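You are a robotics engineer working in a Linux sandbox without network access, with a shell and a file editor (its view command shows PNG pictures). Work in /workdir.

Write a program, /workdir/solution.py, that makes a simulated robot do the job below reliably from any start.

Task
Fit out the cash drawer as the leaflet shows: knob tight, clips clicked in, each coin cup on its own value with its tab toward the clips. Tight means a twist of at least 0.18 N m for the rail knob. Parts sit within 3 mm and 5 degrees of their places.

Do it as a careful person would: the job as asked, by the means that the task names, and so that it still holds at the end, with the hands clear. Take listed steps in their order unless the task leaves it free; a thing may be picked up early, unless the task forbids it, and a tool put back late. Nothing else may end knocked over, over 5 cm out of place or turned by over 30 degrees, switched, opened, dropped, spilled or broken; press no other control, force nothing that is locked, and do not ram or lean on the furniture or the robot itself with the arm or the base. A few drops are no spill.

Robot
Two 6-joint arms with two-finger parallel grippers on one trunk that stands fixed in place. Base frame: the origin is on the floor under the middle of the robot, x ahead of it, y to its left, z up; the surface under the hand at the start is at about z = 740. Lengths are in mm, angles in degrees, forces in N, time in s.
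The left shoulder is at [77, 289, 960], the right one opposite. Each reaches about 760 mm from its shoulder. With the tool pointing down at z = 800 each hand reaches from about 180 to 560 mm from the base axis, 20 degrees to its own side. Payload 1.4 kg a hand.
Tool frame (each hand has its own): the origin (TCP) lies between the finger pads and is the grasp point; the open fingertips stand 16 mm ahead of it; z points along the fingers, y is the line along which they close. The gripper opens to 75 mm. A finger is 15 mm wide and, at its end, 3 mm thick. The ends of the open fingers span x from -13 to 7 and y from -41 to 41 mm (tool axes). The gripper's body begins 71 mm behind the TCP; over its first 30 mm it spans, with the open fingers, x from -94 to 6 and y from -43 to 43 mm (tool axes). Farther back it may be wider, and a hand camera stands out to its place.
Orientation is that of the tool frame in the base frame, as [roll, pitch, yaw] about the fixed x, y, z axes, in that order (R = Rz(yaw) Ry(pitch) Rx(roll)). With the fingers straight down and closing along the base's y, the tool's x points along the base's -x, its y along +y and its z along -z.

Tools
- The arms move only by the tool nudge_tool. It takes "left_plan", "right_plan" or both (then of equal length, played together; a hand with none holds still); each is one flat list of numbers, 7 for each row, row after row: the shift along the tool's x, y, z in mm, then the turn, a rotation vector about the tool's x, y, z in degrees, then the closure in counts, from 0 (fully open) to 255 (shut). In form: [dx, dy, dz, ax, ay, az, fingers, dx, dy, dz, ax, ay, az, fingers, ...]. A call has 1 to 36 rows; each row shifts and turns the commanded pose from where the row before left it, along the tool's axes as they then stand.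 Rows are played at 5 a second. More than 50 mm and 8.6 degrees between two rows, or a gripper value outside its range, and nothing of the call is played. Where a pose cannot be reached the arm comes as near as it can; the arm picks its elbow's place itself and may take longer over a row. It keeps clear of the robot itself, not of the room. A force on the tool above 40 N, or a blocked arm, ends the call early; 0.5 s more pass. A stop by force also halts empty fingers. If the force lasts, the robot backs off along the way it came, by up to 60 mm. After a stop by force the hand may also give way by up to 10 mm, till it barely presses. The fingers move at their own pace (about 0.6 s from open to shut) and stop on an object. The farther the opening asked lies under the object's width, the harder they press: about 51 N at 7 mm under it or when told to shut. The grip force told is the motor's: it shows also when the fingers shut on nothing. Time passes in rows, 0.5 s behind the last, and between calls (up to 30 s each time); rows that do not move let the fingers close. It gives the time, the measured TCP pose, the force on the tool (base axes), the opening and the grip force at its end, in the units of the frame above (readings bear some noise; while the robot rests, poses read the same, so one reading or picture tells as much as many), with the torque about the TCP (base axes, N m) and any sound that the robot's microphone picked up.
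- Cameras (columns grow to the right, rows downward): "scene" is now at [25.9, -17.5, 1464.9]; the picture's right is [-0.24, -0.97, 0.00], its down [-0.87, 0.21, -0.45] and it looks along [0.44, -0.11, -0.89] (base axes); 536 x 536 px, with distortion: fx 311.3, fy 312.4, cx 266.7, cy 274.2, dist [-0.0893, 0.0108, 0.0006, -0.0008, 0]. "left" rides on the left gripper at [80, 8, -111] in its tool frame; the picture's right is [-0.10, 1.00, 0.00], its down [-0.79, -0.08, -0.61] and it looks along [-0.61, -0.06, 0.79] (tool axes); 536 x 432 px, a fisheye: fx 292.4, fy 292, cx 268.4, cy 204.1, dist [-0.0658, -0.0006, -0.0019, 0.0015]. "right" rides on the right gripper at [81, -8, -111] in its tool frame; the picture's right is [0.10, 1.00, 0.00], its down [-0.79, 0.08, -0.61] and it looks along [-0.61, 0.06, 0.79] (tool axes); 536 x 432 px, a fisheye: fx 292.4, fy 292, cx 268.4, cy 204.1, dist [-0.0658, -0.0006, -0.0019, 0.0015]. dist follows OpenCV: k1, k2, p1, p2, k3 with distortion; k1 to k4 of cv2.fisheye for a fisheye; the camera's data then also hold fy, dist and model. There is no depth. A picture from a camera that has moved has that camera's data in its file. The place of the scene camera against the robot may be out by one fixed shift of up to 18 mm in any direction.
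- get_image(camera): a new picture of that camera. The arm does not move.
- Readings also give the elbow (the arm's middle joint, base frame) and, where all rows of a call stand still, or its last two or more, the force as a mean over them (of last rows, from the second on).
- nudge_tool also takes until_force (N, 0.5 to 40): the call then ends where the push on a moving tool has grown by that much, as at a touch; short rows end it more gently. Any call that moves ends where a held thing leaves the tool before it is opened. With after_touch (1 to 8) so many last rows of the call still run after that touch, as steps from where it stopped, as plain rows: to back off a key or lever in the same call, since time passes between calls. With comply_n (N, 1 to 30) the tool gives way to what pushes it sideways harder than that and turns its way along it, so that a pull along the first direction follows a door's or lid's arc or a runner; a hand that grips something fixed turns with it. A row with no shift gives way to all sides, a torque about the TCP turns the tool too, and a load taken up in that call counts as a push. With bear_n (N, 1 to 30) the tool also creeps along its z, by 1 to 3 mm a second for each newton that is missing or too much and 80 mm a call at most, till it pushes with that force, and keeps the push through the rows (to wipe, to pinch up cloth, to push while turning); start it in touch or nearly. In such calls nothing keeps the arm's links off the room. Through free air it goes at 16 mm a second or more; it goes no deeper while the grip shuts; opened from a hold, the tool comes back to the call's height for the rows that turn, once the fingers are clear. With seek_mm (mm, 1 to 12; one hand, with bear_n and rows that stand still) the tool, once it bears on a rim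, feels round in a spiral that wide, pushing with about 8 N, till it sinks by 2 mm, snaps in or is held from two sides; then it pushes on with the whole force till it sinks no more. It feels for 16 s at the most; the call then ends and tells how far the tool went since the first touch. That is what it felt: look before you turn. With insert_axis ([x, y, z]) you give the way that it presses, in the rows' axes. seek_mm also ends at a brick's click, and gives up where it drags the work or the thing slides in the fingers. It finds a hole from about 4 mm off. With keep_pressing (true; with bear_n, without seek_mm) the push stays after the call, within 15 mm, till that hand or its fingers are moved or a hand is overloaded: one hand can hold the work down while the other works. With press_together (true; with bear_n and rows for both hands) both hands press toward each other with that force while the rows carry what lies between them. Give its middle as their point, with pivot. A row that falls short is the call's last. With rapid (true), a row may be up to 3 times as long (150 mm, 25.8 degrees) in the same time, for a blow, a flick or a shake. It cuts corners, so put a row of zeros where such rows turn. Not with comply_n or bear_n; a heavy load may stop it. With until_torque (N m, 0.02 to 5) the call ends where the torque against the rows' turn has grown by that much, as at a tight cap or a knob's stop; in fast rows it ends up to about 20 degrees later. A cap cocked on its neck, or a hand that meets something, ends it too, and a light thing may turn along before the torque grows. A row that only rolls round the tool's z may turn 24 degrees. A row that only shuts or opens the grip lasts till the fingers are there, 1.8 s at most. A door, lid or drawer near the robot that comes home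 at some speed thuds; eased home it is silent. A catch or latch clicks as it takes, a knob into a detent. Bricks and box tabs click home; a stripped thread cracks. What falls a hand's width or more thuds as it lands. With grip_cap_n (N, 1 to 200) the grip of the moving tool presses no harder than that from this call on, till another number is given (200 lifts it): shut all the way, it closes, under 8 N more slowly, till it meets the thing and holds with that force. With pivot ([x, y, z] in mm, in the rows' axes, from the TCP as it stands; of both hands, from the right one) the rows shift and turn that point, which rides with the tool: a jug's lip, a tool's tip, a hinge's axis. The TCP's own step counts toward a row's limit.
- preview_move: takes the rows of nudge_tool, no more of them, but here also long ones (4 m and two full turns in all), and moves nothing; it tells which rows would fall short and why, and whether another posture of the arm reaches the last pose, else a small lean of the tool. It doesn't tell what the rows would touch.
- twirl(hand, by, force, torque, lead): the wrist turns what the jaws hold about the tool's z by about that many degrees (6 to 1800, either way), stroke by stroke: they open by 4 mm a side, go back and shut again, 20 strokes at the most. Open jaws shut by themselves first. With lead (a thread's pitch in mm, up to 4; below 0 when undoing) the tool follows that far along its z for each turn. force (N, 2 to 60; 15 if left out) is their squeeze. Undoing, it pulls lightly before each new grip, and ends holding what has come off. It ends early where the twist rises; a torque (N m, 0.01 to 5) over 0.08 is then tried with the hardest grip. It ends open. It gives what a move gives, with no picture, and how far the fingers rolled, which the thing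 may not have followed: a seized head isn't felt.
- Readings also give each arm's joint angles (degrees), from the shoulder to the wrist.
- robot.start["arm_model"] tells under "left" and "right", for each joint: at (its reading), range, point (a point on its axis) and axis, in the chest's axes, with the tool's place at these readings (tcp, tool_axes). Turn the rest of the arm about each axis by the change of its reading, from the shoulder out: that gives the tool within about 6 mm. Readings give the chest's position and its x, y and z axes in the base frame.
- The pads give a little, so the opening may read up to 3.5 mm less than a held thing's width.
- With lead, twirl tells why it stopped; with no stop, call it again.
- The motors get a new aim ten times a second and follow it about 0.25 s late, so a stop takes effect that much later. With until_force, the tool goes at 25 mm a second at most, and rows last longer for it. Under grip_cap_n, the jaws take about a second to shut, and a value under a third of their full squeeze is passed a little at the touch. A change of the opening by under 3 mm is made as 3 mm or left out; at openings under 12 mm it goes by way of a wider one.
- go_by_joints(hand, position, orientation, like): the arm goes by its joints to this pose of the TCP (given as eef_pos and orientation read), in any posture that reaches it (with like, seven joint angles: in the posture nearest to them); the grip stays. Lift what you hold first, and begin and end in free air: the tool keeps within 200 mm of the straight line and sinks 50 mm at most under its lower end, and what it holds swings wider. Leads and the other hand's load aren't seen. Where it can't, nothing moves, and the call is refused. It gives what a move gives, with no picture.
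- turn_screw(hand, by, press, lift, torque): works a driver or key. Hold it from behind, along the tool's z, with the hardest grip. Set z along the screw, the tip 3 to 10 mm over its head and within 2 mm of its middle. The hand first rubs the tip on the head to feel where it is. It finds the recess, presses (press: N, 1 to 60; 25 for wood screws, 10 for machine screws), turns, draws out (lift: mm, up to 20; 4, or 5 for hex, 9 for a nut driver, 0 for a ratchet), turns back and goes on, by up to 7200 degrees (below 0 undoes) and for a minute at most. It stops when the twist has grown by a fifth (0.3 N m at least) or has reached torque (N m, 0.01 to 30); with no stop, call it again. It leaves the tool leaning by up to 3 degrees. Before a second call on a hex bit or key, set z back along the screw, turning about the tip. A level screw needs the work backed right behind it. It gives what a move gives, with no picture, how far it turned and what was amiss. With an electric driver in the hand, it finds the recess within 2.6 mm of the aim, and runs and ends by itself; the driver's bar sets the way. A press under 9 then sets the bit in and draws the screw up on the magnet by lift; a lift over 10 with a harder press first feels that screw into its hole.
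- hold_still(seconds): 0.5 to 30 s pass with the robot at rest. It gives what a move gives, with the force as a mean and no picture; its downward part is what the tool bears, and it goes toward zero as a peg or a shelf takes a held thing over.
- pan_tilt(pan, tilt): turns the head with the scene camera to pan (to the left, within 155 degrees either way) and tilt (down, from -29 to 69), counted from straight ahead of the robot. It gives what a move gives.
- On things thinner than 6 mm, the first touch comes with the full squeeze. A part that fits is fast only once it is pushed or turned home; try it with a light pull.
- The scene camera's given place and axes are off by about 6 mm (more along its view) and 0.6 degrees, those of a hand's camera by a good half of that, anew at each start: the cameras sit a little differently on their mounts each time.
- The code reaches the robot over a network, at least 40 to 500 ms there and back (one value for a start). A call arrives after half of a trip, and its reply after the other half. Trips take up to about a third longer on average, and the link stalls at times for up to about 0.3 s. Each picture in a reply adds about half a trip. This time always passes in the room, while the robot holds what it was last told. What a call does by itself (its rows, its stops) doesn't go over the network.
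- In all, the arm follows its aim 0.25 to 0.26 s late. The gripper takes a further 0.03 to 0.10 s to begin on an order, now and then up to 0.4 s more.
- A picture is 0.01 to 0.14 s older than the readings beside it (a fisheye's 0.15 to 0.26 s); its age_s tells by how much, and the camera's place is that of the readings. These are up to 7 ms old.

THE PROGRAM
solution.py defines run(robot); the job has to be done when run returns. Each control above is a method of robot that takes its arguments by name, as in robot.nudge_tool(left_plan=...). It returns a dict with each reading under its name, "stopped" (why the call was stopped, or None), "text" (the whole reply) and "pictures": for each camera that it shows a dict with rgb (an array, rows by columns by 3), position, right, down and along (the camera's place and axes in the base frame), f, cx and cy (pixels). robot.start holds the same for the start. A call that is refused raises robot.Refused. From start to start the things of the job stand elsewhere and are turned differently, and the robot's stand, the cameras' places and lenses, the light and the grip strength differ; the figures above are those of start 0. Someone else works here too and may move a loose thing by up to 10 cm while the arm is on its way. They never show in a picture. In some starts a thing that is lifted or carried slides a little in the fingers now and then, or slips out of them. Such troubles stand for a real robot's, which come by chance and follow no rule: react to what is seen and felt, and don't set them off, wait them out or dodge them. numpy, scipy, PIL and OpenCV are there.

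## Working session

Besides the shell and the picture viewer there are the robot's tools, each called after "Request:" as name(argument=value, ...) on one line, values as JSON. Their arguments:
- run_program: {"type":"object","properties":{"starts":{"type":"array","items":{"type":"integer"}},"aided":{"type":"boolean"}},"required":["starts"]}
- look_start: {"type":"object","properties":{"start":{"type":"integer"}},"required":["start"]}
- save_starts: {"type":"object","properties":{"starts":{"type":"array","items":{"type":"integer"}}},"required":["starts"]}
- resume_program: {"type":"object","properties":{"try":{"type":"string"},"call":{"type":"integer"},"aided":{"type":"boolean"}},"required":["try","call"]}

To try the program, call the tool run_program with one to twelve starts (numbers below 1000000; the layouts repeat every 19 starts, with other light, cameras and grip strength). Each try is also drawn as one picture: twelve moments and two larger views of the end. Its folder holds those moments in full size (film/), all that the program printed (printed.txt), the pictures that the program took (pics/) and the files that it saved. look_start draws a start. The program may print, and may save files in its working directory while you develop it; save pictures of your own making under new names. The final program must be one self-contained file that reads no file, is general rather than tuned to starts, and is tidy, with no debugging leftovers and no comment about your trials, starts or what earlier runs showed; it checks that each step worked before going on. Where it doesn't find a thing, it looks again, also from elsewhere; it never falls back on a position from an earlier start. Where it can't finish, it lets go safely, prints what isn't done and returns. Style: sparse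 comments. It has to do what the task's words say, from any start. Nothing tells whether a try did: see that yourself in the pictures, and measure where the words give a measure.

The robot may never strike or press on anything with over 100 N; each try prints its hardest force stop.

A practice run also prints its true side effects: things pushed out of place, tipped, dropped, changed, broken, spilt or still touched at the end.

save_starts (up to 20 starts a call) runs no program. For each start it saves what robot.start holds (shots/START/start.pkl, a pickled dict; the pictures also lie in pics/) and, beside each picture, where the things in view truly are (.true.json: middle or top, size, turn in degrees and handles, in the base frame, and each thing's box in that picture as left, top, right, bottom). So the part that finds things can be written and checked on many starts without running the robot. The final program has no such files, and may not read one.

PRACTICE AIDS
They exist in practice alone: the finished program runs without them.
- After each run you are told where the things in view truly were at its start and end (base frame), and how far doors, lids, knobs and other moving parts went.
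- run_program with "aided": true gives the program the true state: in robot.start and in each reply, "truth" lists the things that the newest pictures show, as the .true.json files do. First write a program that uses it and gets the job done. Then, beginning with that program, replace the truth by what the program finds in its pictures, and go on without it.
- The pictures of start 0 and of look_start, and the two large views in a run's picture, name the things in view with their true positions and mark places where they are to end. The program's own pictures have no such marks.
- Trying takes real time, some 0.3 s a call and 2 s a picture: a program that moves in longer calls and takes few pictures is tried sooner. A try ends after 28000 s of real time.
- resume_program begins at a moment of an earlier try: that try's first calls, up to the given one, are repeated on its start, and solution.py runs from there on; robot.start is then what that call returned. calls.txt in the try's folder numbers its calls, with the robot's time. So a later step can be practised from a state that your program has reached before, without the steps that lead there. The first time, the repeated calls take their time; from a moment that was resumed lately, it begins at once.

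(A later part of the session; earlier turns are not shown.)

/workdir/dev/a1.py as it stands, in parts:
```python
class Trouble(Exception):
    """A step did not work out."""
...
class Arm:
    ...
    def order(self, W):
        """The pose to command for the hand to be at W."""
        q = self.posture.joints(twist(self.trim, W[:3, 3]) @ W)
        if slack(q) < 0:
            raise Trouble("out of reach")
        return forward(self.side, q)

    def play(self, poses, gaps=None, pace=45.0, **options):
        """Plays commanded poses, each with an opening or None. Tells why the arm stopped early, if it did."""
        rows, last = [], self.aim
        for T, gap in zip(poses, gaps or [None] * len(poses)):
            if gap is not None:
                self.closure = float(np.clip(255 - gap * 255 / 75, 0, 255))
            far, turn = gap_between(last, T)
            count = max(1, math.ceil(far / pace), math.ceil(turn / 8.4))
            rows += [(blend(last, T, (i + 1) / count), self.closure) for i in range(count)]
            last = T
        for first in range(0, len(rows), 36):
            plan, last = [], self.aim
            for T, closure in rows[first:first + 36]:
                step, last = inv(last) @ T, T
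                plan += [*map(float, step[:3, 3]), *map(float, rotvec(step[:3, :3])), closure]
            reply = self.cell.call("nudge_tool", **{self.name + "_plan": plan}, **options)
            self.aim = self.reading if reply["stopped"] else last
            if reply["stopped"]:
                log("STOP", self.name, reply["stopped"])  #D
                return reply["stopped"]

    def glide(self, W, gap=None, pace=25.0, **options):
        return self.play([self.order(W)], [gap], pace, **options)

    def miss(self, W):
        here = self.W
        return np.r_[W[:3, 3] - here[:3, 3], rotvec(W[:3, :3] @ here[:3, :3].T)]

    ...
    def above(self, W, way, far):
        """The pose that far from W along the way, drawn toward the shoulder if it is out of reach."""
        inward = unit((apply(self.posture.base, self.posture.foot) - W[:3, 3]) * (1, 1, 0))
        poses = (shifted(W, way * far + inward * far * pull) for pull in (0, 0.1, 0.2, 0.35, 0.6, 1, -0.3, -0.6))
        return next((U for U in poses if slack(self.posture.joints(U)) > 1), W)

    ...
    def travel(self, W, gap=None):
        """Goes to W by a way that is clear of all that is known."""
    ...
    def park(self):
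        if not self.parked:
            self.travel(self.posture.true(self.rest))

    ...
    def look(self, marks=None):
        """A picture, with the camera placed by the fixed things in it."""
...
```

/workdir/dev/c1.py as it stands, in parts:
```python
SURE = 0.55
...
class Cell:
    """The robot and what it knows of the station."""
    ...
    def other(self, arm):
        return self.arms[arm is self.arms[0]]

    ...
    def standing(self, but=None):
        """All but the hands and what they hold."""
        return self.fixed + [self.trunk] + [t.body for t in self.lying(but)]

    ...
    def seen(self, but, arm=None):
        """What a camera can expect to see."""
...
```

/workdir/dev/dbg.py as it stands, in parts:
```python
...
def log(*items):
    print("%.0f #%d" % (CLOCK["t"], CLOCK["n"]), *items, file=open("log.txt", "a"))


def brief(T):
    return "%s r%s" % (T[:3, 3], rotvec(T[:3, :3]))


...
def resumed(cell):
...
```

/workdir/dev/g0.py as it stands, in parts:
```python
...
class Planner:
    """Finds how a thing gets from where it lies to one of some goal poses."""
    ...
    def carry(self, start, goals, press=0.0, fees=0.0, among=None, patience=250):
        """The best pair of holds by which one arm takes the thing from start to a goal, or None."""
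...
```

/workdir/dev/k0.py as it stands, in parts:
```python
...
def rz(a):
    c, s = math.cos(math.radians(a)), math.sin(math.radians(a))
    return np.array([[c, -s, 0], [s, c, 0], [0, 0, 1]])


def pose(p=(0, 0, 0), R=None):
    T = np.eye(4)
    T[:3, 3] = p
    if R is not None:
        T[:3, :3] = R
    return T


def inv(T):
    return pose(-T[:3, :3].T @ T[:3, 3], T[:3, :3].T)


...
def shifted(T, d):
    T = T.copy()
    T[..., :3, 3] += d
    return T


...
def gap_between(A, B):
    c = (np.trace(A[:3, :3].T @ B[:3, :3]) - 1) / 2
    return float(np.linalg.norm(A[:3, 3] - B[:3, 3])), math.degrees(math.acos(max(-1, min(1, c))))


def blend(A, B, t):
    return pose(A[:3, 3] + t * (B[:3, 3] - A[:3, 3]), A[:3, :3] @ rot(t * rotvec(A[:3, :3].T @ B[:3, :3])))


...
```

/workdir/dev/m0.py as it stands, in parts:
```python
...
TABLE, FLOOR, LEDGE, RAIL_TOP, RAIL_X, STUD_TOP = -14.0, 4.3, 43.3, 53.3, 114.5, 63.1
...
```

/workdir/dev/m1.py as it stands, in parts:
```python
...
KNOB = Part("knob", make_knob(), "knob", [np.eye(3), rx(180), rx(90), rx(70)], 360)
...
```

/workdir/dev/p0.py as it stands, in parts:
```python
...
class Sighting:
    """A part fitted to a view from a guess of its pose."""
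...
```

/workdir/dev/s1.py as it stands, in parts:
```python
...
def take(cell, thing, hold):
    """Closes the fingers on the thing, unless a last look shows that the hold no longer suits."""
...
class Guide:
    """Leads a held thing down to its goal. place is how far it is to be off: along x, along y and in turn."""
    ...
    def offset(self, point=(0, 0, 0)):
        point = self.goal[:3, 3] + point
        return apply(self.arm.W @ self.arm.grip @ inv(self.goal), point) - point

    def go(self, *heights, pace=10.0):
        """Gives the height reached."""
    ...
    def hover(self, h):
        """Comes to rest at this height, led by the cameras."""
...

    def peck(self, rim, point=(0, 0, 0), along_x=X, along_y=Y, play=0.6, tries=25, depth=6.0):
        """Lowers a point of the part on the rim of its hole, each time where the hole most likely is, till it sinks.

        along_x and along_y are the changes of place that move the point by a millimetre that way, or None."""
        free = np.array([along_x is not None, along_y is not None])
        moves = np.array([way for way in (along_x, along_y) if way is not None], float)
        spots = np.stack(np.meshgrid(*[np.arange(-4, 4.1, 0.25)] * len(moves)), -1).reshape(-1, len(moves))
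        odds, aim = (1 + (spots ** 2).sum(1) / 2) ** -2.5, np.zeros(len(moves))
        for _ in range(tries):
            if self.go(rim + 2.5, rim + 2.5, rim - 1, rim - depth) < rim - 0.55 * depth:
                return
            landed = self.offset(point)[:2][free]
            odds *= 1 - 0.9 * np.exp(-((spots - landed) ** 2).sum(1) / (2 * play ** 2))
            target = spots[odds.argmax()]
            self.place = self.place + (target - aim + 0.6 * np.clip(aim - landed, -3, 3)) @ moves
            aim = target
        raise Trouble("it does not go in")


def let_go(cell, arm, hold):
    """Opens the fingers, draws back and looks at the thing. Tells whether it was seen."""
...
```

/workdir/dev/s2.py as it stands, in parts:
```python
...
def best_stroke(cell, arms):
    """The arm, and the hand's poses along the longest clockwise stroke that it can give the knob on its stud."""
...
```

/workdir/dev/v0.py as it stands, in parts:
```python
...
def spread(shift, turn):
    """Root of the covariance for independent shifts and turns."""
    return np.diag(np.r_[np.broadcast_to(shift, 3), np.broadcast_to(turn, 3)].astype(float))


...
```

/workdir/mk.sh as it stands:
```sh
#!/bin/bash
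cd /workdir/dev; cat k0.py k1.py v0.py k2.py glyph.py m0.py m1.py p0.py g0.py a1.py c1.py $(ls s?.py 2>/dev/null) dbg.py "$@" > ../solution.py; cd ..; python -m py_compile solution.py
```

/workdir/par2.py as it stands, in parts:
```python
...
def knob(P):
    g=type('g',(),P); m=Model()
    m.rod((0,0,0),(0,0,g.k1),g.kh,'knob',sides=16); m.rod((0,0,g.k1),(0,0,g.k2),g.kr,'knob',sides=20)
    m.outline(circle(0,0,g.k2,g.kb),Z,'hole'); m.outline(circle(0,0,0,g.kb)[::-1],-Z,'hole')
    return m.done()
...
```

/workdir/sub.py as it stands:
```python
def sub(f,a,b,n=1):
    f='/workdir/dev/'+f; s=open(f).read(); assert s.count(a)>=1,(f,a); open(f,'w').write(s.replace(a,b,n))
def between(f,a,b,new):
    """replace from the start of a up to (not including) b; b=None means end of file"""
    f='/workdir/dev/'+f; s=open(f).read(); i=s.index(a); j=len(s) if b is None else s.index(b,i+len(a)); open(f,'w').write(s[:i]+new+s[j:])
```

Request:
resume_program(try="016_start3", call=111, aided=true)

```text
start 3: the program ran to its end; ended at 185 s after 12 calls; force stops 0; side effects: cd nut is still touched; picture: runs/017_start3/film.png
truly, at the start (base frame, mm): note divider middle [340.0, 175.0, 774.0], turned -90.0 degrees; note divider middle [340.0, 215.0, 774.0], turned -90.0 degrees; note divider middle [340.0, 255.0, 774.0], turned -90.0 degrees; clip rail middle [425.0, 360.0, 767.0], turned 0.0 degrees; coin cup middle [471.0, -424.0, 780.0], turned 101.0 degrees; coin cup middle [385.0, -275.0, 780.0], turned -90.0 degrees; coin cup middle [567.0, -385.0, 780.0], turned -11.0 degrees; coin cup middle [305.0, -275.0, 780.0], turned -90.0 degrees; coin cup middle [299.0, -487.0, 775.0], turned -178.0 degrees; coin cup middle [547.0, -303.0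, 780.0], turned -27.0 degrees; coin cup middle [305.0, -380.0, 780.0], turned -90.0 degrees; coin cup middle [465.0, -275.0, 780.0], turned -90.0 degrees; rail knob middle [388.0, 316.0, 767.0], turned -5.0 degrees; note clip middle [525.0, 304.0, 787.0], turned -90.0 degrees; note clip middle [524.0, 260.0, 787.0], turned -90.0 degrees; note clip middle [525.0, 216.0, 787.0], turned -90.0 degrees
truly, at the end (base frame, mm): note divider middle [465.0, -115.0, 778.0], turned -90.0 degrees; note divider middle [464.0, -40.0, 778.0], turned -90.0 degrees; note divider middle [464.0, 36.0, 778.0], turned -90.0 degrees; clip rail middle [538.0, -39.0, 803.0], turned -90.0 degrees; coin cup middle [471.0, -424.0, 780.0], turned 101.0 degrees; coin cup middle [385.0, -275.0, 780.0], turned -90.0 degrees; coin cup middle [567.0, -385.0, 780.0], turned -11.0 degrees; coin cup middle [305.0, -275.0, 780.0], turned -90.0 degrees; coin cup middle [299.0, -487.0, 774.0], turned -178.0 degrees; coin cup middle [547.0, -303.0, 780.0], turned -27.0 degrees; coin cup middle [305.0, -380.0, 780.0], turned -90.0 degrees; coin cup middle [465.0, -275.0, 780.0], turned -90.0 degrees; rail knob middle [539.0, -39.0, 827.0], turned -64.0 degrees; note clip middle [599.0, 144.0, 759.0], turned 48.0 degrees; cash drawer insert middle [423.0, -40.0, 786.0], turned -90.0 degrees; drawer kit board middle [425.0, -40.0, 771.0], turned -90.0 degrees
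```

```bash
cd /workdir; cut -c1-190 runs/017*/log.txt
```

```text
167 #112 go 4 [0. 0. 0.] is [-0.6 -0.9  6.2] F [ 5.5 -4.1  4.7] M [0.8 1.2 0.7] gap 24.6
168 #113 go 4 [0.4 0.6 0. ] is [0.9 0.1 9.6] F [ 6.4 -4.6  6.3] M [1.2 1.3 0.7] gap 24.6
170 #114 go 4 [-0.1  0.5  0. ] is [ 2.5 -0.6  9.8] F [-10.    4.4   0.8] M [-0.2  0.  -0.7] gap 24.6
172 #115 go 4 [-0.8  0.9  0. ] is [-0.3  0.2  7. ] F [ 6.4 -4.8  1.8] M [-0.2  0.4  0.3] gap 24.6
173 #116 go 4 [-1.   1.5  0. ] is [-0.   0.9  7.3] F [ 9.3 -5.9  3.1] M [1.2 1.  0.5] gap 24.6
175 #117 go 4 [-1.7  0.7  0. ] is [-1.1 -1.1  7.4] F [ 6.7 -4.6  1.1] M [-0.5  2.3 -0.1] gap 24.3
177 #118 go 4 [-0.8  0.6  0. ] is [0.  0.3 7. ] F [ 6.4 -4.5  2.5] M [0.4 1.  0.5] gap 24.3
178 #119 go 4 [0.7 0.7 0. ] is [0.4 1.1 7.1] F [ 5.5 -5.2  2.1] M [ 0.5 -0.5  0.6] gap 24.0
180 #120 go 4 [-0.1  1.5  0. ] is [0.2 0.7 7. ] F [ 7.2 -6.4  2.9] M [-0.1  0.1 -0.1] gap 24.0
181 #121 go 4 [-1.7  0.5  0. ] is [-0.5 -0.3  7.3] F [ 8.3 -5.9  2.1] M [0.1 1.3 0.6] gap 24.0
183 #122 go 4 [-0.8 -0.8  0. ] is [-0.5 -0.3  7. ] F [ 7.7 -4.8  3.5] M [0.3 1.9 0.3] gap 24.0
185 #123 go 4 [-0.5  0.   0. ] is [-0.5 -0.1  7.2] F [ 6.6 -4.   3. ] M [-0.1  0.4  0.3] gap 23.4
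```

```bash
cd /workdir; cat >> dev/dbg.py <<'E'


def truth(cell, word):
    o = inv(cell.trunk[1])[:3, 3]
    o = np.array([round((o[0] - 25 + 4) / 50) * 50 + 25, round((o[1] - 10) / 50) * 50 + 10, 754])
    return [(np.array(t["centre"]) - o, {k: v for k, v in t.items() if k not in ("centre", "name", "box", "size")}) for t in cell.reply.get("truth", []) if word in t["name"]]
E
cat > dev/e7.py <<'E'


def run(robot):
    cell = Cell(robot)
    resumed(cell)
    arm = cell.arms[0]
    g = Guide(cell, arm, pose((RAIL_X, 0, RAIL_TOP), rz(-45)))
    cell.knob.T = arm.W @ arm.grip
    arm.held = None
    arm.play([arm.aim], [40])
    arm, stroke = best_stroke(cell, cell.arms[:1])
    h = 6.7
    arm.travel(shifted(stroke[0], Z * 40), 38)
    for k in range(14):
        arm.glide(shifted(stroke[0], Z * h))
        if k % 2 == 0:
            v = arm.look(cell.fixed[1:2]); log(truth(cell, "knob"))
            s = Sighting(v, KNOB, pose((RAIL_X, 0, RAIL_TOP + h)), cell.seen(cell.knob, arm), spread((0.4, 0.4, 2), 0.3)); log(s)
            h = s.T[2, 3] - RAIL_TOP
        arm.play([arm.aim], [0], grip_cap_n=15)
        t0 = arm.torque
        r = arm.play([arm.order(shifted(W, Z * (h - 1.5))) for W in stroke[1:]], until_torque=0.2)
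        log(k, r, "gap", arm.gap, arm.miss(shifted(stroke[-1], Z * h)), t0 * 10, arm.torque * 10, arm.force)
        arm.play([arm.aim], [38])
        k = int(np.argmin([gap_between(W, arm.W)[1] for W in stroke]))
        arm.play([arm.order(shifted(W, Z * h)) for W in stroke[:k + 1][::-1]])
    arm.look(); log(truth(cell, "knob"))
E
./mk.sh e7.py; echo "017_start3 122" > resume.txt
```

```text
(no output)
```

Request:
resume_program(try="017_start3", call=122, aided=true)

```text
start 3: the program ran to its end; ended at 353 s after 80 calls; force stops 0; side effects: none; picture: runs/018_start3/film.png
truly, at the start (base frame, mm): note divider middle [340.0, 175.0, 774.0], turned -90.0 degrees; note divider middle [340.0, 215.0, 774.0], turned -90.0 degrees; note divider middle [340.0, 255.0, 774.0], turned -90.0 degrees; clip rail middle [425.0, 360.0, 767.0], turned 0.0 degrees; coin cup middle [471.0, -424.0, 780.0], turned 101.0 degrees; coin cup middle [385.0, -275.0, 780.0], turned -90.0 degrees; coin cup middle [567.0, -385.0, 780.0], turned -11.0 degrees; coin cup middle [305.0, -275.0, 780.0], turned -90.0 degrees; coin cup middle [299.0, -487.0, 775.0], turned -178.0 degrees; coin cup middle [547.0, -303.0, 780.0], turned -27.0 degrees; coin cup middle [305.0, -380.0, 780.0], turned -90.0 degrees; coin cup middle [465.0, -275.0, 780.0], turned -90.0 degrees; rail knob middle [388.0, 316.0, 767.0], turned -5.0 degrees; note clip middle [525.0, 304.0, 787.0], turned -90.0 degrees; note clip middle [524.0, 260.0, 787.0], turned -90.0 degrees; note clip middle [525.0, 216.0, 787.0], turned -90.0 degrees
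truly, at the end (base frame, mm): note divider middle [465.0, -115.0, 778.0], turned -90.0 degrees; note divider middle [465.0, -40.0, 778.0], turned -90.0 degrees; note divider middle [464.0, 35.0, 778.0], turned -90.0 degrees; clip rail middle [539.0, -39.0, 803.0], turned -90.0 degrees; coin cup middle [471.0, -424.0, 780.0], turned 101.0 degrees; coin cup middle [385.0, -275.0, 780.0], turned -90.0 degrees; coin cup middle [567.0, -385.0, 780.0], turned -11.0 degrees; coin cup middle [305.0, -275.0, 780.0], turned -90.0 degrees; coin cup middle [300.0, -488.0, 774.0], turned -179.0 degrees; coin cup middle [547.0, -303.0, 780.0], turned -27.0 degrees; coin cup middle [305.0, -380.0, 780.0], turned -90.0 degrees; coin cup middle [465.0, -275.0, 780.0], turned -90.0 degrees; rail knob middle [539.0, -40.0, 823.0], turned 179.0 degrees; note clip middle [525.0, 304.0, 787.0], turned -90.0 degrees; note clip middle [524.0, 260.0, 787.0], turned -90.0 degrees; note clip middle [525.0, 216.0, 787.0], turned -90.0 degrees
```

```bash
cd /workdir; cut -c1-220 runs/018*/log.txt | grep -v " look "
```

```text
188 #126 [(array([114.,   1.,  73.]), {'yaw': -60.0, 'tilt': 0, 'foot_top_z': [814.0, 840.0]})]
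188 #126 <0.89 sup0.86 n94 col0.77 bl0.16 sh1.00 [114.3   0.1  60. ] r[ 0. -0.  0.]>
195 #128 0 None gap 23.7 [-0.8  0.  -2.3  0.6  0.3  0. ] [ 0.5  0.6 -0.4] [ 0.5  0.9 -0.1] [ 9.1 -3.6  2.4]
207 #133 1 None gap 25.3 [ 0.1 -0.6 -2.1  0.2  0.2 -0.2] [ 0.4  1.1 -0.5] [ 0.2 -0.2  1.2] [-9.8  3.3  0.4]
212 #137 [(array([114.,   1.,  72.]), {'yaw': 86.0, 'tilt': 0, 'foot_top_z': [813.0, 839.0]})]
212 #137 <0.88 sup0.87 n94 col0.74 bl0.16 sh1.00 [114.4  -0.   59.4] r[0.  0.1 0. ]>
218 #139 2 None gap 23.7 [-0.5 -1.4  0.5 -0.1  0.2 -0.7] [-0.1 -1.1  0.6] [-0.2  1.5  0.8] [-9.1  2.6 -0.1]
230 #144 3 None gap 25.3 [-0.6 -0.1 -0.9 -0.1  0.4 -0.2] [-0.5 -0.4  0.1] [-0.4 -1.   0.9] [-7.5  2.2  0.7]
236 #148 [(array([114.,   1.,  72.]), {'yaw': -138.0, 'tilt': 0, 'foot_top_z': [813.0, 839.0]})]
236 #148 <0.87 sup0.86 n94 col0.73 bl0.16 sh1.00 [114.4   0.2  58.7] r[0.  0.1 0. ]>
243 #150 4 None gap 23.4 [ 0.1 -0.5 -2.6 -0.3  0.3 -0.6] [ 0.  -0.1 -0.5] [0.6 1.9 1.2] [-12.    4.    0.5]
255 #155 5 None gap 25.3 [ 0.3  0.  -2.1  0.1  0.2 -0.4] [ 0.6  0.9 -0.2] [-0.1 -0.2  0.7] [-10.4   4.1   0.4]
261 #159 [(array([114.,   1.,  71.]), {'yaw': 0.0, 'tilt': 0, 'foot_top_z': [812.0, 838.0]})]
261 #159 <0.88 sup0.85 n94 col0.75 bl0.14 sh1.00 [114.3   0.1  58.3] r[0. 0. 0.]>
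266 #161 6 None gap 23.7 [-0.2 -1.4 -1.2 -0.4  0.2 -0.7] [-0.3 -0.3  0.3] [ 0.5 -0.5  1.2] [-10.2   4.   -0.5]
278 #166 7 None gap 25.3 [-0.9 -2.1  0.1 -0.6  0.3 -0.6] [0.3 1.1 0. ] [1.1 1.  0.5] [-10.9   4.6   0.5]
284 #170 [(array([114.,   1.,  70.]), {'yaw': 133.0, 'tilt': 0, 'foot_top_z': [811.0, 837.0]})]
284 #170 <0.88 sup0.83 n94 col0.76 bl0.13 sh1.00 [114.4   0.1  57.5] r[0. 0. 0.]>
290 #172 8 None gap 23.4 [ 0.1 -0.9 -1.2  0.1 -0.1 -0.2] [ 0.1 -1.   0.8] [ 0.3 -0.9  0.6] [-10.1   4.   -0.2]
302 #177 9 None gap 25.0 [ 0.4  0.2 -2.9 -0.2  0.2 -0.5] [ 0.2  0.9 -0.1] [-0.4  0.   0.6] [-10.9   4.2  -0.3]
307 #181 [(array([114.,   0.,  70.]), {'yaw': -90.0, 'tilt': 0, 'foot_top_z': [811.0, 837.0]})]
307 #181 <0.87 sup0.83 n94 col0.74 bl0.14 sh1.00 [114.4  -0.1  57. ] r[0. 0. 0.]>
313 #183 10 None gap 23.7 [ 0.   0.9 -3.9  0.4 -0.3 -0.2] [-0.2  0.1  0.5] [ 0.1 -0.7  1.2] [-9.5  3.8 -0.6]
325 #188 11 None gap 25.0 [ 0.2  0.6 -3.5  0.1  0.1 -0.4] [-0.8 -0.5  0.4] [-0.2  0.1  0.7] [-10.5   3.5   0.4]
330 #192 [(array([114.,   0.,  69.]), {'yaw': 44.0, 'tilt': 0, 'foot_top_z': [810.0, 836.0]})]
330 #192 <0.88 sup0.85 n94 col0.75 bl0.15 sh1.00 [114.3  -0.   56.3] r[0. 0. 0.]>
337 #194 12 None gap 23.7 [-1.2  1.2 -4.5  0.2  0.  -0.1] [-0.5  0.9 -0.4] [-0.5 -1.1  0.8] [-9.7  3.9  1.9]
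348 #199 13 None gap 25.3 [-0.4 -0.8 -1.8 -0.2  0.4 -0.5] [ 0.1 -1.6  0.3] [-0.5  0.1  0.9] [-12.    3.2  -0.3]
352 #202 [(array([114.,   0.,  69.]), {'yaw': 179.0, 'tilt': 0, 'foot_top_z': [810.0, 836.0]})]
```

```bash
cd /workdir; cp runs/018_start3/state/201.pkl runs/018_start3/state/202.pkl; cat > dev/e7.py <<'E'


def run(robot):
    cell = Cell(robot)
    resumed(cell)
    arm, stroke = best_stroke(cell, cell.arms[:1])
    h = 2.4
    for k in range(14):
        arm.glide(shifted(stroke[0], Z * h))
        v = arm.look(cell.fixed[1:2])
        s = Sighting(v, KNOB, pose((RAIL_X, 0, RAIL_TOP + h)), cell.seen(cell.knob, arm), spread((0.4, 0.4, 2), 0.3))
        h = s.T[2, 3] - RAIL_TOP
        log(truth(cell, "knob"), h)
        if h < 0.55:
            break
        n = len(stroke)
        arm.play([arm.aim], [0], grip_cap_n=15)
        r = arm.play([arm.order(shifted(W, Z * (h - 0.5))) for W in stroke[1:]])
        log(k, r, "gap", arm.gap, arm.torque * 10, arm.force)
        arm.play([arm.aim], [38])
        arm.play([arm.order(shifted(W, Z * h)) for W in stroke[::-1]])
    for k in range(4):
        arm.play([arm.aim], [0], grip_cap_n=15)
        out = []
        for W in stroke[1:]:
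            arm.glide(shifted(W, Z * h)); out.append(arm.torque[2])
        log("torques", np.array(out) * 10, arm.gap, cell.reply["left_grasp_force"])
        arm.play([arm.aim], [38])
        arm.play([arm.order(shifted(W, Z * h)) for W in stroke[::-1]])
        v = arm.look(cell.fixed[1:2])
        s = Sighting(v, KNOB, pose((RAIL_X, 0, RAIL_TOP + h)), cell.seen(cell.knob, arm), spread((0.4, 0.4, 2), 0.3))
        log(truth(cell, "knob"), s.T[2, 3] - RAIL_TOP)
        if max(out) > 0.3:
            break
E
./mk.sh e7.py; echo "018_start3 202" > resume.txt
```

```text
(no output)
```

Request:
resume_program(try="018_start3", call=202, aided=true)

```text
start 3: the program ran to its end; ended at 559 s after 120 calls; force stops 0; side effects: none; picture: runs/019_start3/film.png
truly, at the start (base frame, mm): note divider middle [340.0, 175.0, 774.0], turned -90.0 degrees; note divider middle [340.0, 215.0, 774.0], turned -90.0 degrees; note divider middle [340.0, 255.0, 774.0], turned -90.0 degrees; clip rail middle [425.0, 360.0, 767.0], turned 0.0 degrees; coin cup middle [471.0, -424.0, 780.0], turned 101.0 degrees; coin cup middle [385.0, -275.0, 780.0], turned -90.0 degrees; coin cup middle [567.0, -385.0, 780.0], turned -11.0 degrees; coin cup middle [305.0, -275.0, 780.0], turned -90.0 degrees; coin cup middle [299.0, -487.0, 775.0], turned -178.0 degrees; coin cup middle [547.0, -303.0, 780.0], turned -27.0 degrees; coin cup middle [305.0, -380.0, 780.0], turned -90.0 degrees; coin cup middle [465.0, -275.0, 780.0], turned -90.0 degrees; rail knob middle [388.0, 316.0, 767.0], turned -5.0 degrees; note clip middle [525.0, 304.0, 787.0], turned -90.0 degrees; note clip middle [524.0, 260.0, 787.0], turned -90.0 degrees; note clip middle [525.0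, 216.0, 787.0], turned -90.0 degrees
truly, at the end (base frame, mm): note divider middle [465.0, -115.0, 778.0], turned -90.0 degrees; note divider middle [464.0, -40.0, 778.0], turned -90.0 degrees; note divider middle [464.0, 36.0, 778.0], turned -90.0 degrees; clip rail middle [538.0, -39.0, 803.0], turned -90.0 degrees; coin cup middle [471.0, -424.0, 780.0], turned 101.0 degrees; coin cup middle [385.0, -275.0, 780.0], turned -90.0 degrees; coin cup middle [567.0, -385.0, 780.0], turned -11.0 degrees; coin cup middle [305.0, -275.0, 780.0], turned -90.0 degrees; coin cup middle [300.0, -488.0, 774.0], turned 180.0 degrees; coin cup middle [547.0, -303.0, 780.0], turned -27.0 degrees; coin cup middle [305.0, -380.0, 780.0], turned -90.0 degrees; coin cup middle [465.0, -275.0, 780.0], turned -90.0 degrees; rail knob middle [539.0, -39.0, 821.0], turned -67.0 degrees; note clip middle [525.0, 304.0, 787.0], turned -90.0 degrees; note clip middle [524.0, 260.0, 787.0], turned -90.0 degrees; note clip middle [525.0, 216.0, 787.0], turned -90.0 degrees
```

```bash
cd /workdir; cut -c1-220 runs/019*/log.txt | grep -v " look "
```

```text
354 #204 [(array([114.,   0.,  69.]), {'yaw': 179.0, 'tilt': 0, 'foot_top_z': [810.0, 836.0]})] 2.3499836323667083
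360 #206 0 None gap 23.7 [-0.3 -0.7  0.4] [-12.2   2.3   0.2]
366 #210 [(array([114.,   0.,  68.]), {'yaw': 63.0, 'tilt': 0, 'foot_top_z': [809.0, 835.0]})] 2.078577600833597
371 #212 1 None gap 25.3 [-0.2 -1.1  0.8] [-7.9  3.   0.4]
376 #216 [(array([114.,   0.,  68.]), {'yaw': -47.0, 'tilt': 0, 'foot_top_z': [809.0, 835.0]})] 1.7640944956778384
382 #218 2 None gap 23.7 [-0.1  1.3  0.6] [-8.1  1.6  0.1]
388 #222 [(array([114.,   0.,  68.]), {'yaw': -162.0, 'tilt': 0, 'foot_top_z': [809.0, 835.0]})] 1.483721353200572
393 #224 3 None gap 25.3 [-1.  -0.3  0.4] [-14.5   6.7  -0.1]
399 #228 [(array([114.,   0.,  67.]), {'yaw': 88.0, 'tilt': 0, 'foot_top_z': [808.0, 834.0]})] 1.2310930962570836
405 #230 4 None gap 23.4 [-0.2 -1.4  0.5] [-10.    4.8   0.1]
410 #234 [(array([114.,   0.,  67.]), {'yaw': -28.0, 'tilt': 0, 'foot_top_z': [808.0, 834.0]})] 0.8169183812826617
416 #236 5 None gap 24.3 [0.2 0.1 1.4] [-11.3   4.2  -0.7]
422 #240 [(array([114.,   0.,  67.]), {'yaw': -62.0, 'tilt': 0, 'foot_top_z': [808.0, 834.0]})] 0.889207403935302
428 #242 6 None gap 24.3 [-0.9  0.9  1.7] [-12.9   5.   -0.4]
434 #246 [(array([114.,   0.,  67.]), {'yaw': -63.0, 'tilt': 0, 'foot_top_z': [808.0, 834.0]})] 0.5770480216861671
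440 #248 7 None gap 24.0 [0.  0.  1.5] [-12.3   5.9  -0.2]
445 #252 [(array([114.,   1.,  67.]), {'yaw': -63.0, 'tilt': 0, 'foot_top_z': [808.0, 834.0]})] 0.8065577430727444
451 #254 8 None gap 24.0 [-0.2  0.5  1.6] [-12.6   4.2  -2.4]
457 #258 [(array([114.,   1.,  67.]), {'yaw': -63.0, 'tilt': 0, 'foot_top_z': [808.0, 834.0]})] 0.8778682526545296
463 #260 9 None gap 24.0 [-0.1  1.1  1.8] [-11.2   5.1  -2.2]
468 #264 [(array([114.,   1.,  67.]), {'yaw': -64.0, 'tilt': 0, 'foot_top_z': [808.0, 834.0]})] 0.8496421050357839
474 #266 10 None gap 23.7 [0.2 0.2 1.8] [-11.7   4.6   0.6]
480 #270 [(array([114.,   1.,  67.]), {'yaw': -65.0, 'tilt': 0, 'foot_top_z': [808.0, 834.0]})] 0.6413378456995176
486 #272 11 None gap 24.0 [0.  0.3 2.3] [-10.3   4.4  -0.1]
492 #276 [(array([114.,   1.,  67.]), {'yaw': -65.0, 'tilt': 0, 'foot_top_z': [808.0, 834.0]})] 0.8882522936008357
498 #278 12 None gap 24.0 [-0.5 -0.2  2.7] [ 4.9 -1.4  3.2]
504 #282 [(array([114.,   1.,  67.]), {'yaw': -66.0, 'tilt': 0, 'foot_top_z': [808.0, 834.0]})] 0.7069173942276521
510 #284 13 None gap 24.0 [-0.4  0.2  1.5] [-10.6   3.7  -0.2]
532 #301 torques [0.6 2.  2.7 2.7 1.5 1.4 0.3 2.5 2.8 2.  1.5 0.5 0.6 2.9] 23.7 18.6
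536 #304 [(array([114.,   1.,  67.]), {'yaw': -66.0, 'tilt': 0, 'foot_top_z': [808.0, 834.0]})] 0.9979949446005918
554 #319 torques [1.  1.7 3.  2.1 1.6 1.5 0.8 2.1 2.8 2.1 1.5 1.1 0.7 3.4] 23.7 18.5
558 #322 [(array([114.,   1.,  67.]), {'yaw': -67.0, 'tilt': 0, 'foot_top_z': [808.0, 834.0]})] 0.5098757285628821
```

```bash
cd /workdir; cat > dev/e7.py <<'E'


def run(robot):
    cell = Cell(robot)
    resumed(cell)
    arm, stroke = best_stroke(cell, cell.arms[:1])
    h = 0.7
    for cap, opt in ((200, dict(until_torque=0.25)), (200, dict(until_torque=0.25)), (200, None)):
        arm.play([arm.aim], [0], grip_cap_n=cap)
        t0 = arm.torque[2]
        if opt:
            r = arm.play([arm.order(shifted(W, Z * h)) for W in stroke[1:]], **opt)
            log(r, t0, arm.torque, gap_between(stroke[0], arm.W), cell.reply["text"][-300:])
        else:
            out = []
            for t in np.arange(1, 25) / 2:
                arm.glide(shifted(blend(stroke[int(t)], stroke[int(t) + 1], t % 1), Z * h)); out.append(arm.torque[2])
            log("torques", np.array(out) * 10, arm.gap, cell.reply["left_grasp_force"])
        arm.play([arm.aim], [38])
        k = int(np.argmin([gap_between(W, arm.W)[1] for W in stroke]))
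        arm.play([arm.order(shifted(W, Z * h)) for W in stroke[:k + 1][::-1]])
        v = arm.look(cell.fixed[1:2])
        log(truth(cell, "knob"))
E
./mk.sh e7.py; echo "019_start3 234" > resume.txt
```

```text
(no output)
```

Request:
resume_program(try="019_start3", call=234, aided=true)

```text
start 3: the program ran to its end; ended at 448 s after 38 calls; force stops 0; side effects: none; picture: runs/020_start3/film.png
truly, at the start (base frame, mm): note divider middle [340.0, 175.0, 774.0], turned -90.0 degrees; note divider middle [340.0, 215.0, 774.0], turned -90.0 degrees; note divider middle [340.0, 255.0, 774.0], turned -90.0 degrees; clip rail middle [425.0, 360.0, 767.0], turned 0.0 degrees; coin cup middle [471.0, -424.0, 780.0], turned 101.0 degrees; coin cup middle [385.0, -275.0, 780.0], turned -90.0 degrees; coin cup middle [567.0, -385.0, 780.0], turned -11.0 degrees; coin cup middle [305.0, -275.0, 780.0], turned -90.0 degrees; coin cup middle [299.0, -487.0, 775.0], turned -178.0 degrees; coin cup middle [547.0, -303.0, 780.0], turned -27.0 degrees; coin cup middle [305.0, -380.0, 780.0], turned -90.0 degrees; coin cup middle [465.0, -275.0, 780.0], turned -90.0 degrees; rail knob middle [388.0, 316.0, 767.0], turned -5.0 degrees; note clip middle [525.0, 304.0, 787.0], turned -90.0 degrees; note clip middle [524.0, 260.0, 787.0], turned -90.0 degrees; note clip middle [525.0, 216.0, 787.0], turned -90.0 degrees
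truly, at the end (base frame, mm): note divider middle [465.0, -115.0, 778.0], turned -90.0 degrees; note divider middle [465.0, -40.0, 778.0], turned -90.0 degrees; note divider middle [464.0, 35.0, 778.0], turned -90.0 degrees; clip rail middle [539.0, -39.0, 803.0], turned -90.0 degrees; coin cup middle [471.0, -424.0, 780.0], turned 101.0 degrees; coin cup middle [385.0, -275.0, 780.0], turned -90.0 degrees; coin cup middle [567.0, -385.0, 780.0], turned -11.0 degrees; coin cup middle [305.0, -275.0, 780.0], turned -90.0 degrees; coin cup middle [300.0, -488.0, 774.0], turned -180.0 degrees; coin cup middle [547.0, -303.0, 780.0], turned -27.0 degrees; coin cup middle [305.0, -380.0, 780.0], turned -90.0 degrees; coin cup middle [465.0, -275.0, 780.0], turned -90.0 degrees; rail knob middle [539.0, -40.0, 821.0], turned -104.0 degrees; note clip middle [525.0, 304.0, 787.0], turned -90.0 degrees; note clip middle [524.0, 260.0, 787.0], turned -90.0 degrees; note clip middle [525.0, 216.0, 787.0], turned -90.0 degrees
```

```bash
cd /workdir; cut -c1-220 runs/020*/log.txt | grep -v " look \|^right\|^chest\|^head"
```

```text
414 #236 STOP left stopped in row 5 (left hand): the torque grew by the amount asked; the commanded pose is now the measured one
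414 #236 stopped in row 5 (left hand): the torque grew by the amount asked; the commanded pose is now the measured one -0.07 [-0.   0.1 -0.1] (10.145707622939867, 33.058503013874564) oints allow a turn about the tool's z
stopped in row 5 (left hand): the torque grew by the amount asked; the commanded pose is now the measured one
416 #239 [(array([114.,   0.,  67.]), {'yaw': -61.0, 'tilt': 0, 'foot_top_z': [808.0, 834.0]})]
419 #241 STOP left stopped in row 4 (left hand): the torque grew by the amount asked; the commanded pose is now the measured one
419 #241 stopped in row 4 (left hand): the torque grew by the amount asked; the commanded pose is now the measured one 0.03 [-0.3 -0.3 -0.3] (2.905904273556756, 11.9551883344597) 
left joints allow a turn about the tool's z of: [160.0, -70.0]
stopped in row 4 (left hand): the torque grew by the amount asked; the commanded pose is now the measured one
421 #244 [(array([114.,   0.,  67.]), {'yaw': -64.0, 'tilt': 0, 'foot_top_z': [808.0, 834.0]})]
443 #269 torques [ 0.9 -0.1  2.   3.2  3.4  3.9  4.6  5.1  6.   6.4  7.3  8.3  7.3  8.8  9.   7.8  8.5  6.5  4.7  5.3  3.2  2.2  1.7  3.7] 23.4 60.4
447 #272 [(array([114.,   0.,  67.]), {'yaw': -104.0, 'tilt': 0, 'foot_top_z': [808.0, 834.0]})]
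```

```bash
cd /workdir
python - <<'E'
from sub import *
sub('a1.py',"def play(self, poses, gaps=None, pace=45.0, **options):","def play(self, poses, gaps=None, pace=45.0, swing=8.4, **options):")
sub('a1.py',"math.ceil(turn / 8.4))","math.ceil(turn / swing))")
sub('s1.py',"def peck(self, rim, point=(0, 0, 0), along_x=X, along_y=Y, play=0.6, tries=25, depth=6.0):","def peck(self, rim, point=(0, 0, 0), along_x=X, along_y=Y, play=0.6, tries=25, sunk=3.3):")
sub('s1.py',"if self.go(rim + 2.5, rim + 2.5, rim - 1, rim - depth) < rim - 0.55 * depth:","if self.go(rim + 2.5, rim + 2.5, rim - 1, rim - 6) < rim - sunk:")
E
cat >> dev/s2.py <<'E'


def seat_knob(guide):
    guide.hover(14)
    guide.peck(10.7, play=1.0, sunk=2.4)


def knob_height(cell, arm):
    """How far the knob stands above the rail."""
    knob = cell.knob
    T = pose((RAIL_X, 0, knob.T[2, 3]))
    sighting = Sighting(arm.look(cell.fixed[1:2]), KNOB, T, cell.seen(knob, arm), spread((0.5, 0.5, 2.5), 0.5))
    log("knob", sighting)  #D
    if sighting.score < SURE:
        knob.sure = False
        raise Trouble("it is not on the stud")
    knob.T = pose(sighting.T[:3, 3])
    return knob.T[2, 3] - RAIL_TOP


def tighten(cell):
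    """Turns the knob stroke by stroke till it is down on the rail and resists with about twice the twist asked."""
    arm, stroke = best_stroke(cell, cell.arms)
    cell.other(arm).park()
    arm.travel(arm.above(shifted(stroke[0], Z * 6), Z, 35), 40)
    h, drag, checked = knob_height(cell, arm), [0.08], []
    arm.play([arm.order(shifted(stroke[0], Z * up)) for up in (h + 15, h)], None, 15)
    for count in range(1, 90):
        path = [shifted(W, Z * (h - 0.5)) for W in stroke]
        arm.play([arm.aim], [0], grip_cap_n=200)
        stopped, most = arm.play([arm.order(W) for W in path[1:]], until_torque=0.45), 0.0
        at = int(np.argmin([gap_between(W, arm.W)[1] for W in path]))
        if stopped and "torque" not in stopped:
            raise Trouble(stopped)
        if not stopped:
            drag.append(arm.torque[2])
            h = max(0.5, h - 8 * at / 360)
        while stopped and at + 1 < len(path) and most < 0.36:
            at += 1
            arm.glide(path[at])
            most = max(most, arm.torque[2] - np.median(drag))
        log("stroke", count, at, "h %.1f most %.2f" % (h, most), arm.torque[2], arm.gap)  #D
        arm.play([arm.aim] + [arm.order(W) for W in path[at::-2] + path[:1] * 2], [40] * 30, 45, 17, rapid=True)
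        if stopped or count % 4 == 0:
            h = knob_height(cell, arm)
            checked.append(h)
            if h < 1.8 and most > (0.36 if len(checked) < 14 else 0.24):
                arm.glide(arm.above(arm.W, Z, 35))
                return
            if h > 2.5 and len(checked) > 2 and h > checked[-3] - 0.3:
                break
    arm.glide(arm.above(arm.W, Z, 35))
    raise Trouble("it does not run down its thread")
E
cat > dev/e7.py <<'E'


def run(robot):
    cell = Cell(robot)
    resumed(cell)
    cell.knob.T, cell.knob.done = pose((RAIL_X, 0, RAIL_TOP + 0.7)), True
    thing = cell.clips[0]
    first, last = Planner(cell.arms, thing, cell.standing(thing)).carry(thing.T, [pose((RAIL_X, 112.5, RAIL_TOP))], 25)
    log(first, last)
    assert take(cell, thing, first)
    arm = first.arm
    g = Guide(cell, arm, last.T)
    g.hover(12)
    for x, y in ((0, 0), (0, 0), (0, 0), (0.8, 0), (0, 0.8), (-0.8, 0), (0, -0.8), (1.5, 0), (0, 1.5), (-1.5, 0), (0, -1.5), (0, 0)):
        g.place[:2] += (x, y)
        g.go(12, 12, 8, 2.5)
        g.place[:2] -= 0.6 * (g.offset()[:2] - (x, y)) + (x, y)
    for h in range(0, -28, -3):
        g.go(h)
    g.go(0)
    log(let_go(cell, arm, last), brief(thing.T), truth(cell, "clip"))
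E
./mk.sh e7.py; echo "020_start3 272" > resume.txt;  cp runs/020_start3/state/271.pkl runs/020_start3/state/272.pkl
```

```text
(no output)
```

Request:
resume_program(try="020_start3", call=272, aided=true)

```text
start 3: the program ran to its end; ended at 489 s after 36 calls; force stops 0; side effects: none; picture: runs/021_start3/film.png
truly, at the start (base frame, mm): note divider middle [340.0, 175.0, 774.0], turned -90.0 degrees; note divider middle [340.0, 215.0, 774.0], turned -90.0 degrees; note divider middle [340.0, 255.0, 774.0], turned -90.0 degrees; clip rail middle [425.0, 360.0, 767.0], turned 0.0 degrees; coin cup middle [471.0, -424.0, 780.0], turned 101.0 degrees; coin cup middle [385.0, -275.0, 780.0], turned -90.0 degrees; coin cup middle [567.0, -385.0, 780.0], turned -11.0 degrees; coin cup middle [305.0, -275.0, 780.0], turned -90.0 degrees; coin cup middle [299.0, -487.0, 775.0], turned -178.0 degrees; coin cup middle [547.0, -303.0, 780.0], turned -27.0 degrees; coin cup middle [305.0, -380.0, 780.0], turned -90.0 degrees; coin cup middle [465.0, -275.0, 780.0], turned -90.0 degrees; rail knob middle [388.0, 316.0, 767.0], turned -5.0 degrees; note clip middle [525.0, 304.0, 787.0], turned -90.0 degrees; note clip middle [524.0, 260.0, 787.0], turned -90.0 degrees; note clip middle [525.0, 216.0, 787.0], turned -90.0 degrees
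truly, at the end (base frame, mm): note divider middle [465.0, -115.0, 778.0], turned -90.0 degrees; note divider middle [465.0, -40.0, 778.0], turned -90.0 degrees; note divider middle [464.0, 35.0, 778.0], turned -90.0 degrees; clip rail middle [539.0, -39.0, 803.0], turned -90.0 degrees; coin cup middle [471.0, -424.0, 780.0], turned 101.0 degrees; coin cup middle [385.0, -275.0, 780.0], turned -90.0 degrees; coin cup middle [567.0, -385.0, 780.0], turned -11.0 degrees; coin cup middle [305.0, -275.0, 780.0], turned -90.0 degrees; coin cup middle [300.0, -488.0, 774.0], turned -180.0 degrees; coin cup middle [547.0, -303.0, 780.0], turned -27.0 degrees; coin cup middle [305.0, -380.0, 780.0], turned -90.0 degrees; coin cup middle [465.0, -275.0, 780.0], turned -90.0 degrees; rail knob middle [539.0, -40.0, 821.0], turned -104.0 degrees; note clip middle [525.0, 304.0, 787.0], turned -90.0 degrees; note clip middle [525.0, 260.0, 787.0], turned -90.0 degrees; note clip middle [503.0, 73.0, 794.0], turned -90.0 degrees
```

```bash
cd /workdir; cut -c1-250 runs/021*/log.txt | grep -v " look \|^right\|^chest\|^head"
```

```text
0 #272 <left c0.66 tilt25 tip[ 1.3 -0.   5.8] y[-0.  1.  0.] gap33> <left c0.45 tilt22 tip[1.3 0.  5.8] y[0. 1. 0.] gap33>
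450 #274 track clip <0.93 sup0.73 n228 col0.91 bl0.07 sh0.68 [134.9 256.2  48. ] r[ 0.5 -2.4 -0.3]>
450 #274 track clip <0.88 sup0.76 n234 col0.78 bl0.07 sh0.71 [134.9 300.1  47.8] r[ 0.1 -2.2 -0.6]>
450 #274 track clip <0.88 sup0.78 n234 col0.75 bl0.08 sh0.73 [135.2 344.1  47.6] r[ 0.3 -2.1 -0.3]>
452 #275 approach 13 [ 2.8 -1.3 -2.8 -0.   0.2 -1.2]
453 #276 approach 0 [-0.5 -0.6 -0.1 -0.1 -0.1 -0.4]
454 #277 closed 17.0 16.9
456 #279 held <0.71 sup0.74 n301 col0.65 bl0.21 sh0.81 [111.3 113.8  80.7] r[-0.1 -0.3  0.6]> change [-0.2 -0.  -0.2] [-0. -0.  0.]
457 #280 go 19 [0. 0. 0.] is [-3.2  2.3 20.9] F [ 2.4 -1.8  1.2] M [ 0.2  0.9 -0.4] gap 17.0
457 #281 held <0.73 sup0.77 n301 col0.66 bl0.21 sh0.81 [110.9 114.3  73.8] r[-0.2 -0.3  0.6]> change [-0.1  0.  -0.1] [-0. -0.  0.]
459 #282 go 12 [0. 0. 0.] is [ 1.2 -0.9 13.2] F [-8.   4.8 -0.6] M [-0.4  0.   0.1] gap 17.0
460 #283 go 2.5 [0. 0. 0.] is [-0.5  0.8  1.4] F [-4.9  1.5  0.1] M [0.6 0.4 0.5] gap 17.0
462 #284 go 2.5 [ 0.3 -0.5  0. ] is [-0.7  0.3  1.5] F [-6.5  3.2  0.2] M [-0.2  0.1 -0.2] gap 17.0
463 #285 go 2.5 [ 0.7 -0.6  0. ] is [-0.7  0.1  1. ] F [-4.2  3.2  3.7] M [0.  0.1 0.1] gap 17.0
464 #286 go 2.5 [ 1.9 -0.7  0. ] is [-0.4  0.5  1.3] F [-0.1 -0.7  3.3] M [0.1 1.1 0.1] gap 17.0
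466 #287 go 2.5 [ 1.8 -0.2  0. ] is [-0.4  0.5  1.3] F [ 1.2 -1.4  4.2] M [-0.1  0.8  0.2] gap 17.0
467 #288 go 2.5 [ 1.2 -0.8  0. ] is [-0.7 -0.7  1.2] F [1.6 0.1 3.9] M [0.  0.1 0.3] gap 17.0
469 #289 go 2.5 [ 2.  -1.2  0. ] is [-0.5 -0.4  1.5] F [ 2.7 -1.7  2.6] M [0.  1.  0.1] gap 17.0
470 #290 go 2.5 [ 3.8 -0.6  0. ] is [ 3.3 -1.1  6.4] F [-1.   0.4 10.3] M [0.6 0.4 0.2] gap 17.0
472 #291 go 2.5 [1.2 1.5 0. ] is [ 3.2 -0.1  6.4] F [ 2.9 -3.6 12. ] M [1.5 1.  0.5] gap 17.0
474 #292 go 2.5 [-2.2  1.   0. ] is [ 2.  -0.9  6.5] F [ 3.7 -2.5 12.2] M [1.5 1.2 0.2] gap 17.0
475 #293 go 2.5 [-2.8  0.   0. ] is [-1.5 -0.1  1. ] F [-2.1  1.6  3.7] M [-0.1  1.2 -0.6] gap 17.0
476 #294 go 2.5 [-1.9  0.7  0. ] is [-1.4  0.3  1.2] F [ 1.7 -0.9  3.1] M [ 0.2  1.  -0.6] gap 17.0
477 #295 go 0 [-1.   0.5  0. ] is [-0.9 -0.1  0.9] F [-6.8  3.9  3.5] M [-0.2 -0.5  0.1] gap 17.0
478 #296 go -3 [-1.   0.5  0. ] is [-0.7  0.2 -0.2] F [-2.   0.1  9.7] M [ 0.5  0.9 -0.2] gap 17.0
479 #297 go -6 [-1.   0.5  0. ] is [-0.5  0.4 -1. ] F [ 2.2 -1.2 14.8] M [0.3 1.1 0.2] gap 17.0
480 #298 go -9 [-1.   0.5  0. ] is [-0.9  0.5 -2.1] F [ 0.4 -0.3 17.1] M [0.8 1.2 0.1] gap 17.0
480 #299 SOUND heard: snap
480 #299 go -12 [-1.   0.5  0. ] is [-1.4  0.6 -3. ] F [-2.8  1.1 19.1] M [0.  2.8 0.5] gap 17.0
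481 #300 go -15 [-1.   0.5  0. ] is [-1.3  1.  -3.8] F [-2.8  0.3 22.2] M [0.2 4.6 0.4] gap 17.0
482 #301 go -18 [-1.   0.5  0. ] is [-1.3  0.9 -4.5] F [-3.1  0.9 24.6] M [0.5 4.5 0.8] gap 17.0
483 #302 go -21 [-1.   0.5  0. ] is [-1.4  1.3 -5.6] F [-9.2  2.8 27.8] M [0.3 1.1 0.4] gap 17.0
484 #303 go -24 [-1.   0.5  0. ] is [-2.4  1.8 -8.8] F [-6.1  1.2 29.5] M [1.5 3.7 1.2] gap 17.0
485 #304 go -27 [-1.   0.5  0. ] is [ -3.3   2.4 -11.3] F [-7.   2.3 30.7] M [0.7 2.5 1.3] gap 17.0
486 #305 go 0 [-1.   0.5  0. ] is [-0.5  0.9 -0.4] F [-12.    4.8   2.1] M [-2.1 -6.8  0.2] gap 17.0
488 #308 track clip <1.00 sup0.88 n227 col0.83 bl0.06 sh0.70 [113.5 112.8  54.8] r[-0.  -1.2 -0. ]>
488 #308 True [113.5 112.8  54.8] r[-0.  -1.2 -0. ] [(array([114.,   1.,  49.]), {'yaw': -90.0, 'tilt': 0, 'foot_top_z': [798.0, 808.0]}), (array([100., 344.,  33.]), {'yaw': -90.0, 'tilt': 2, 'foot_top_z': [754.0, 821.0]}), (array([100., 300.,  33.]
```

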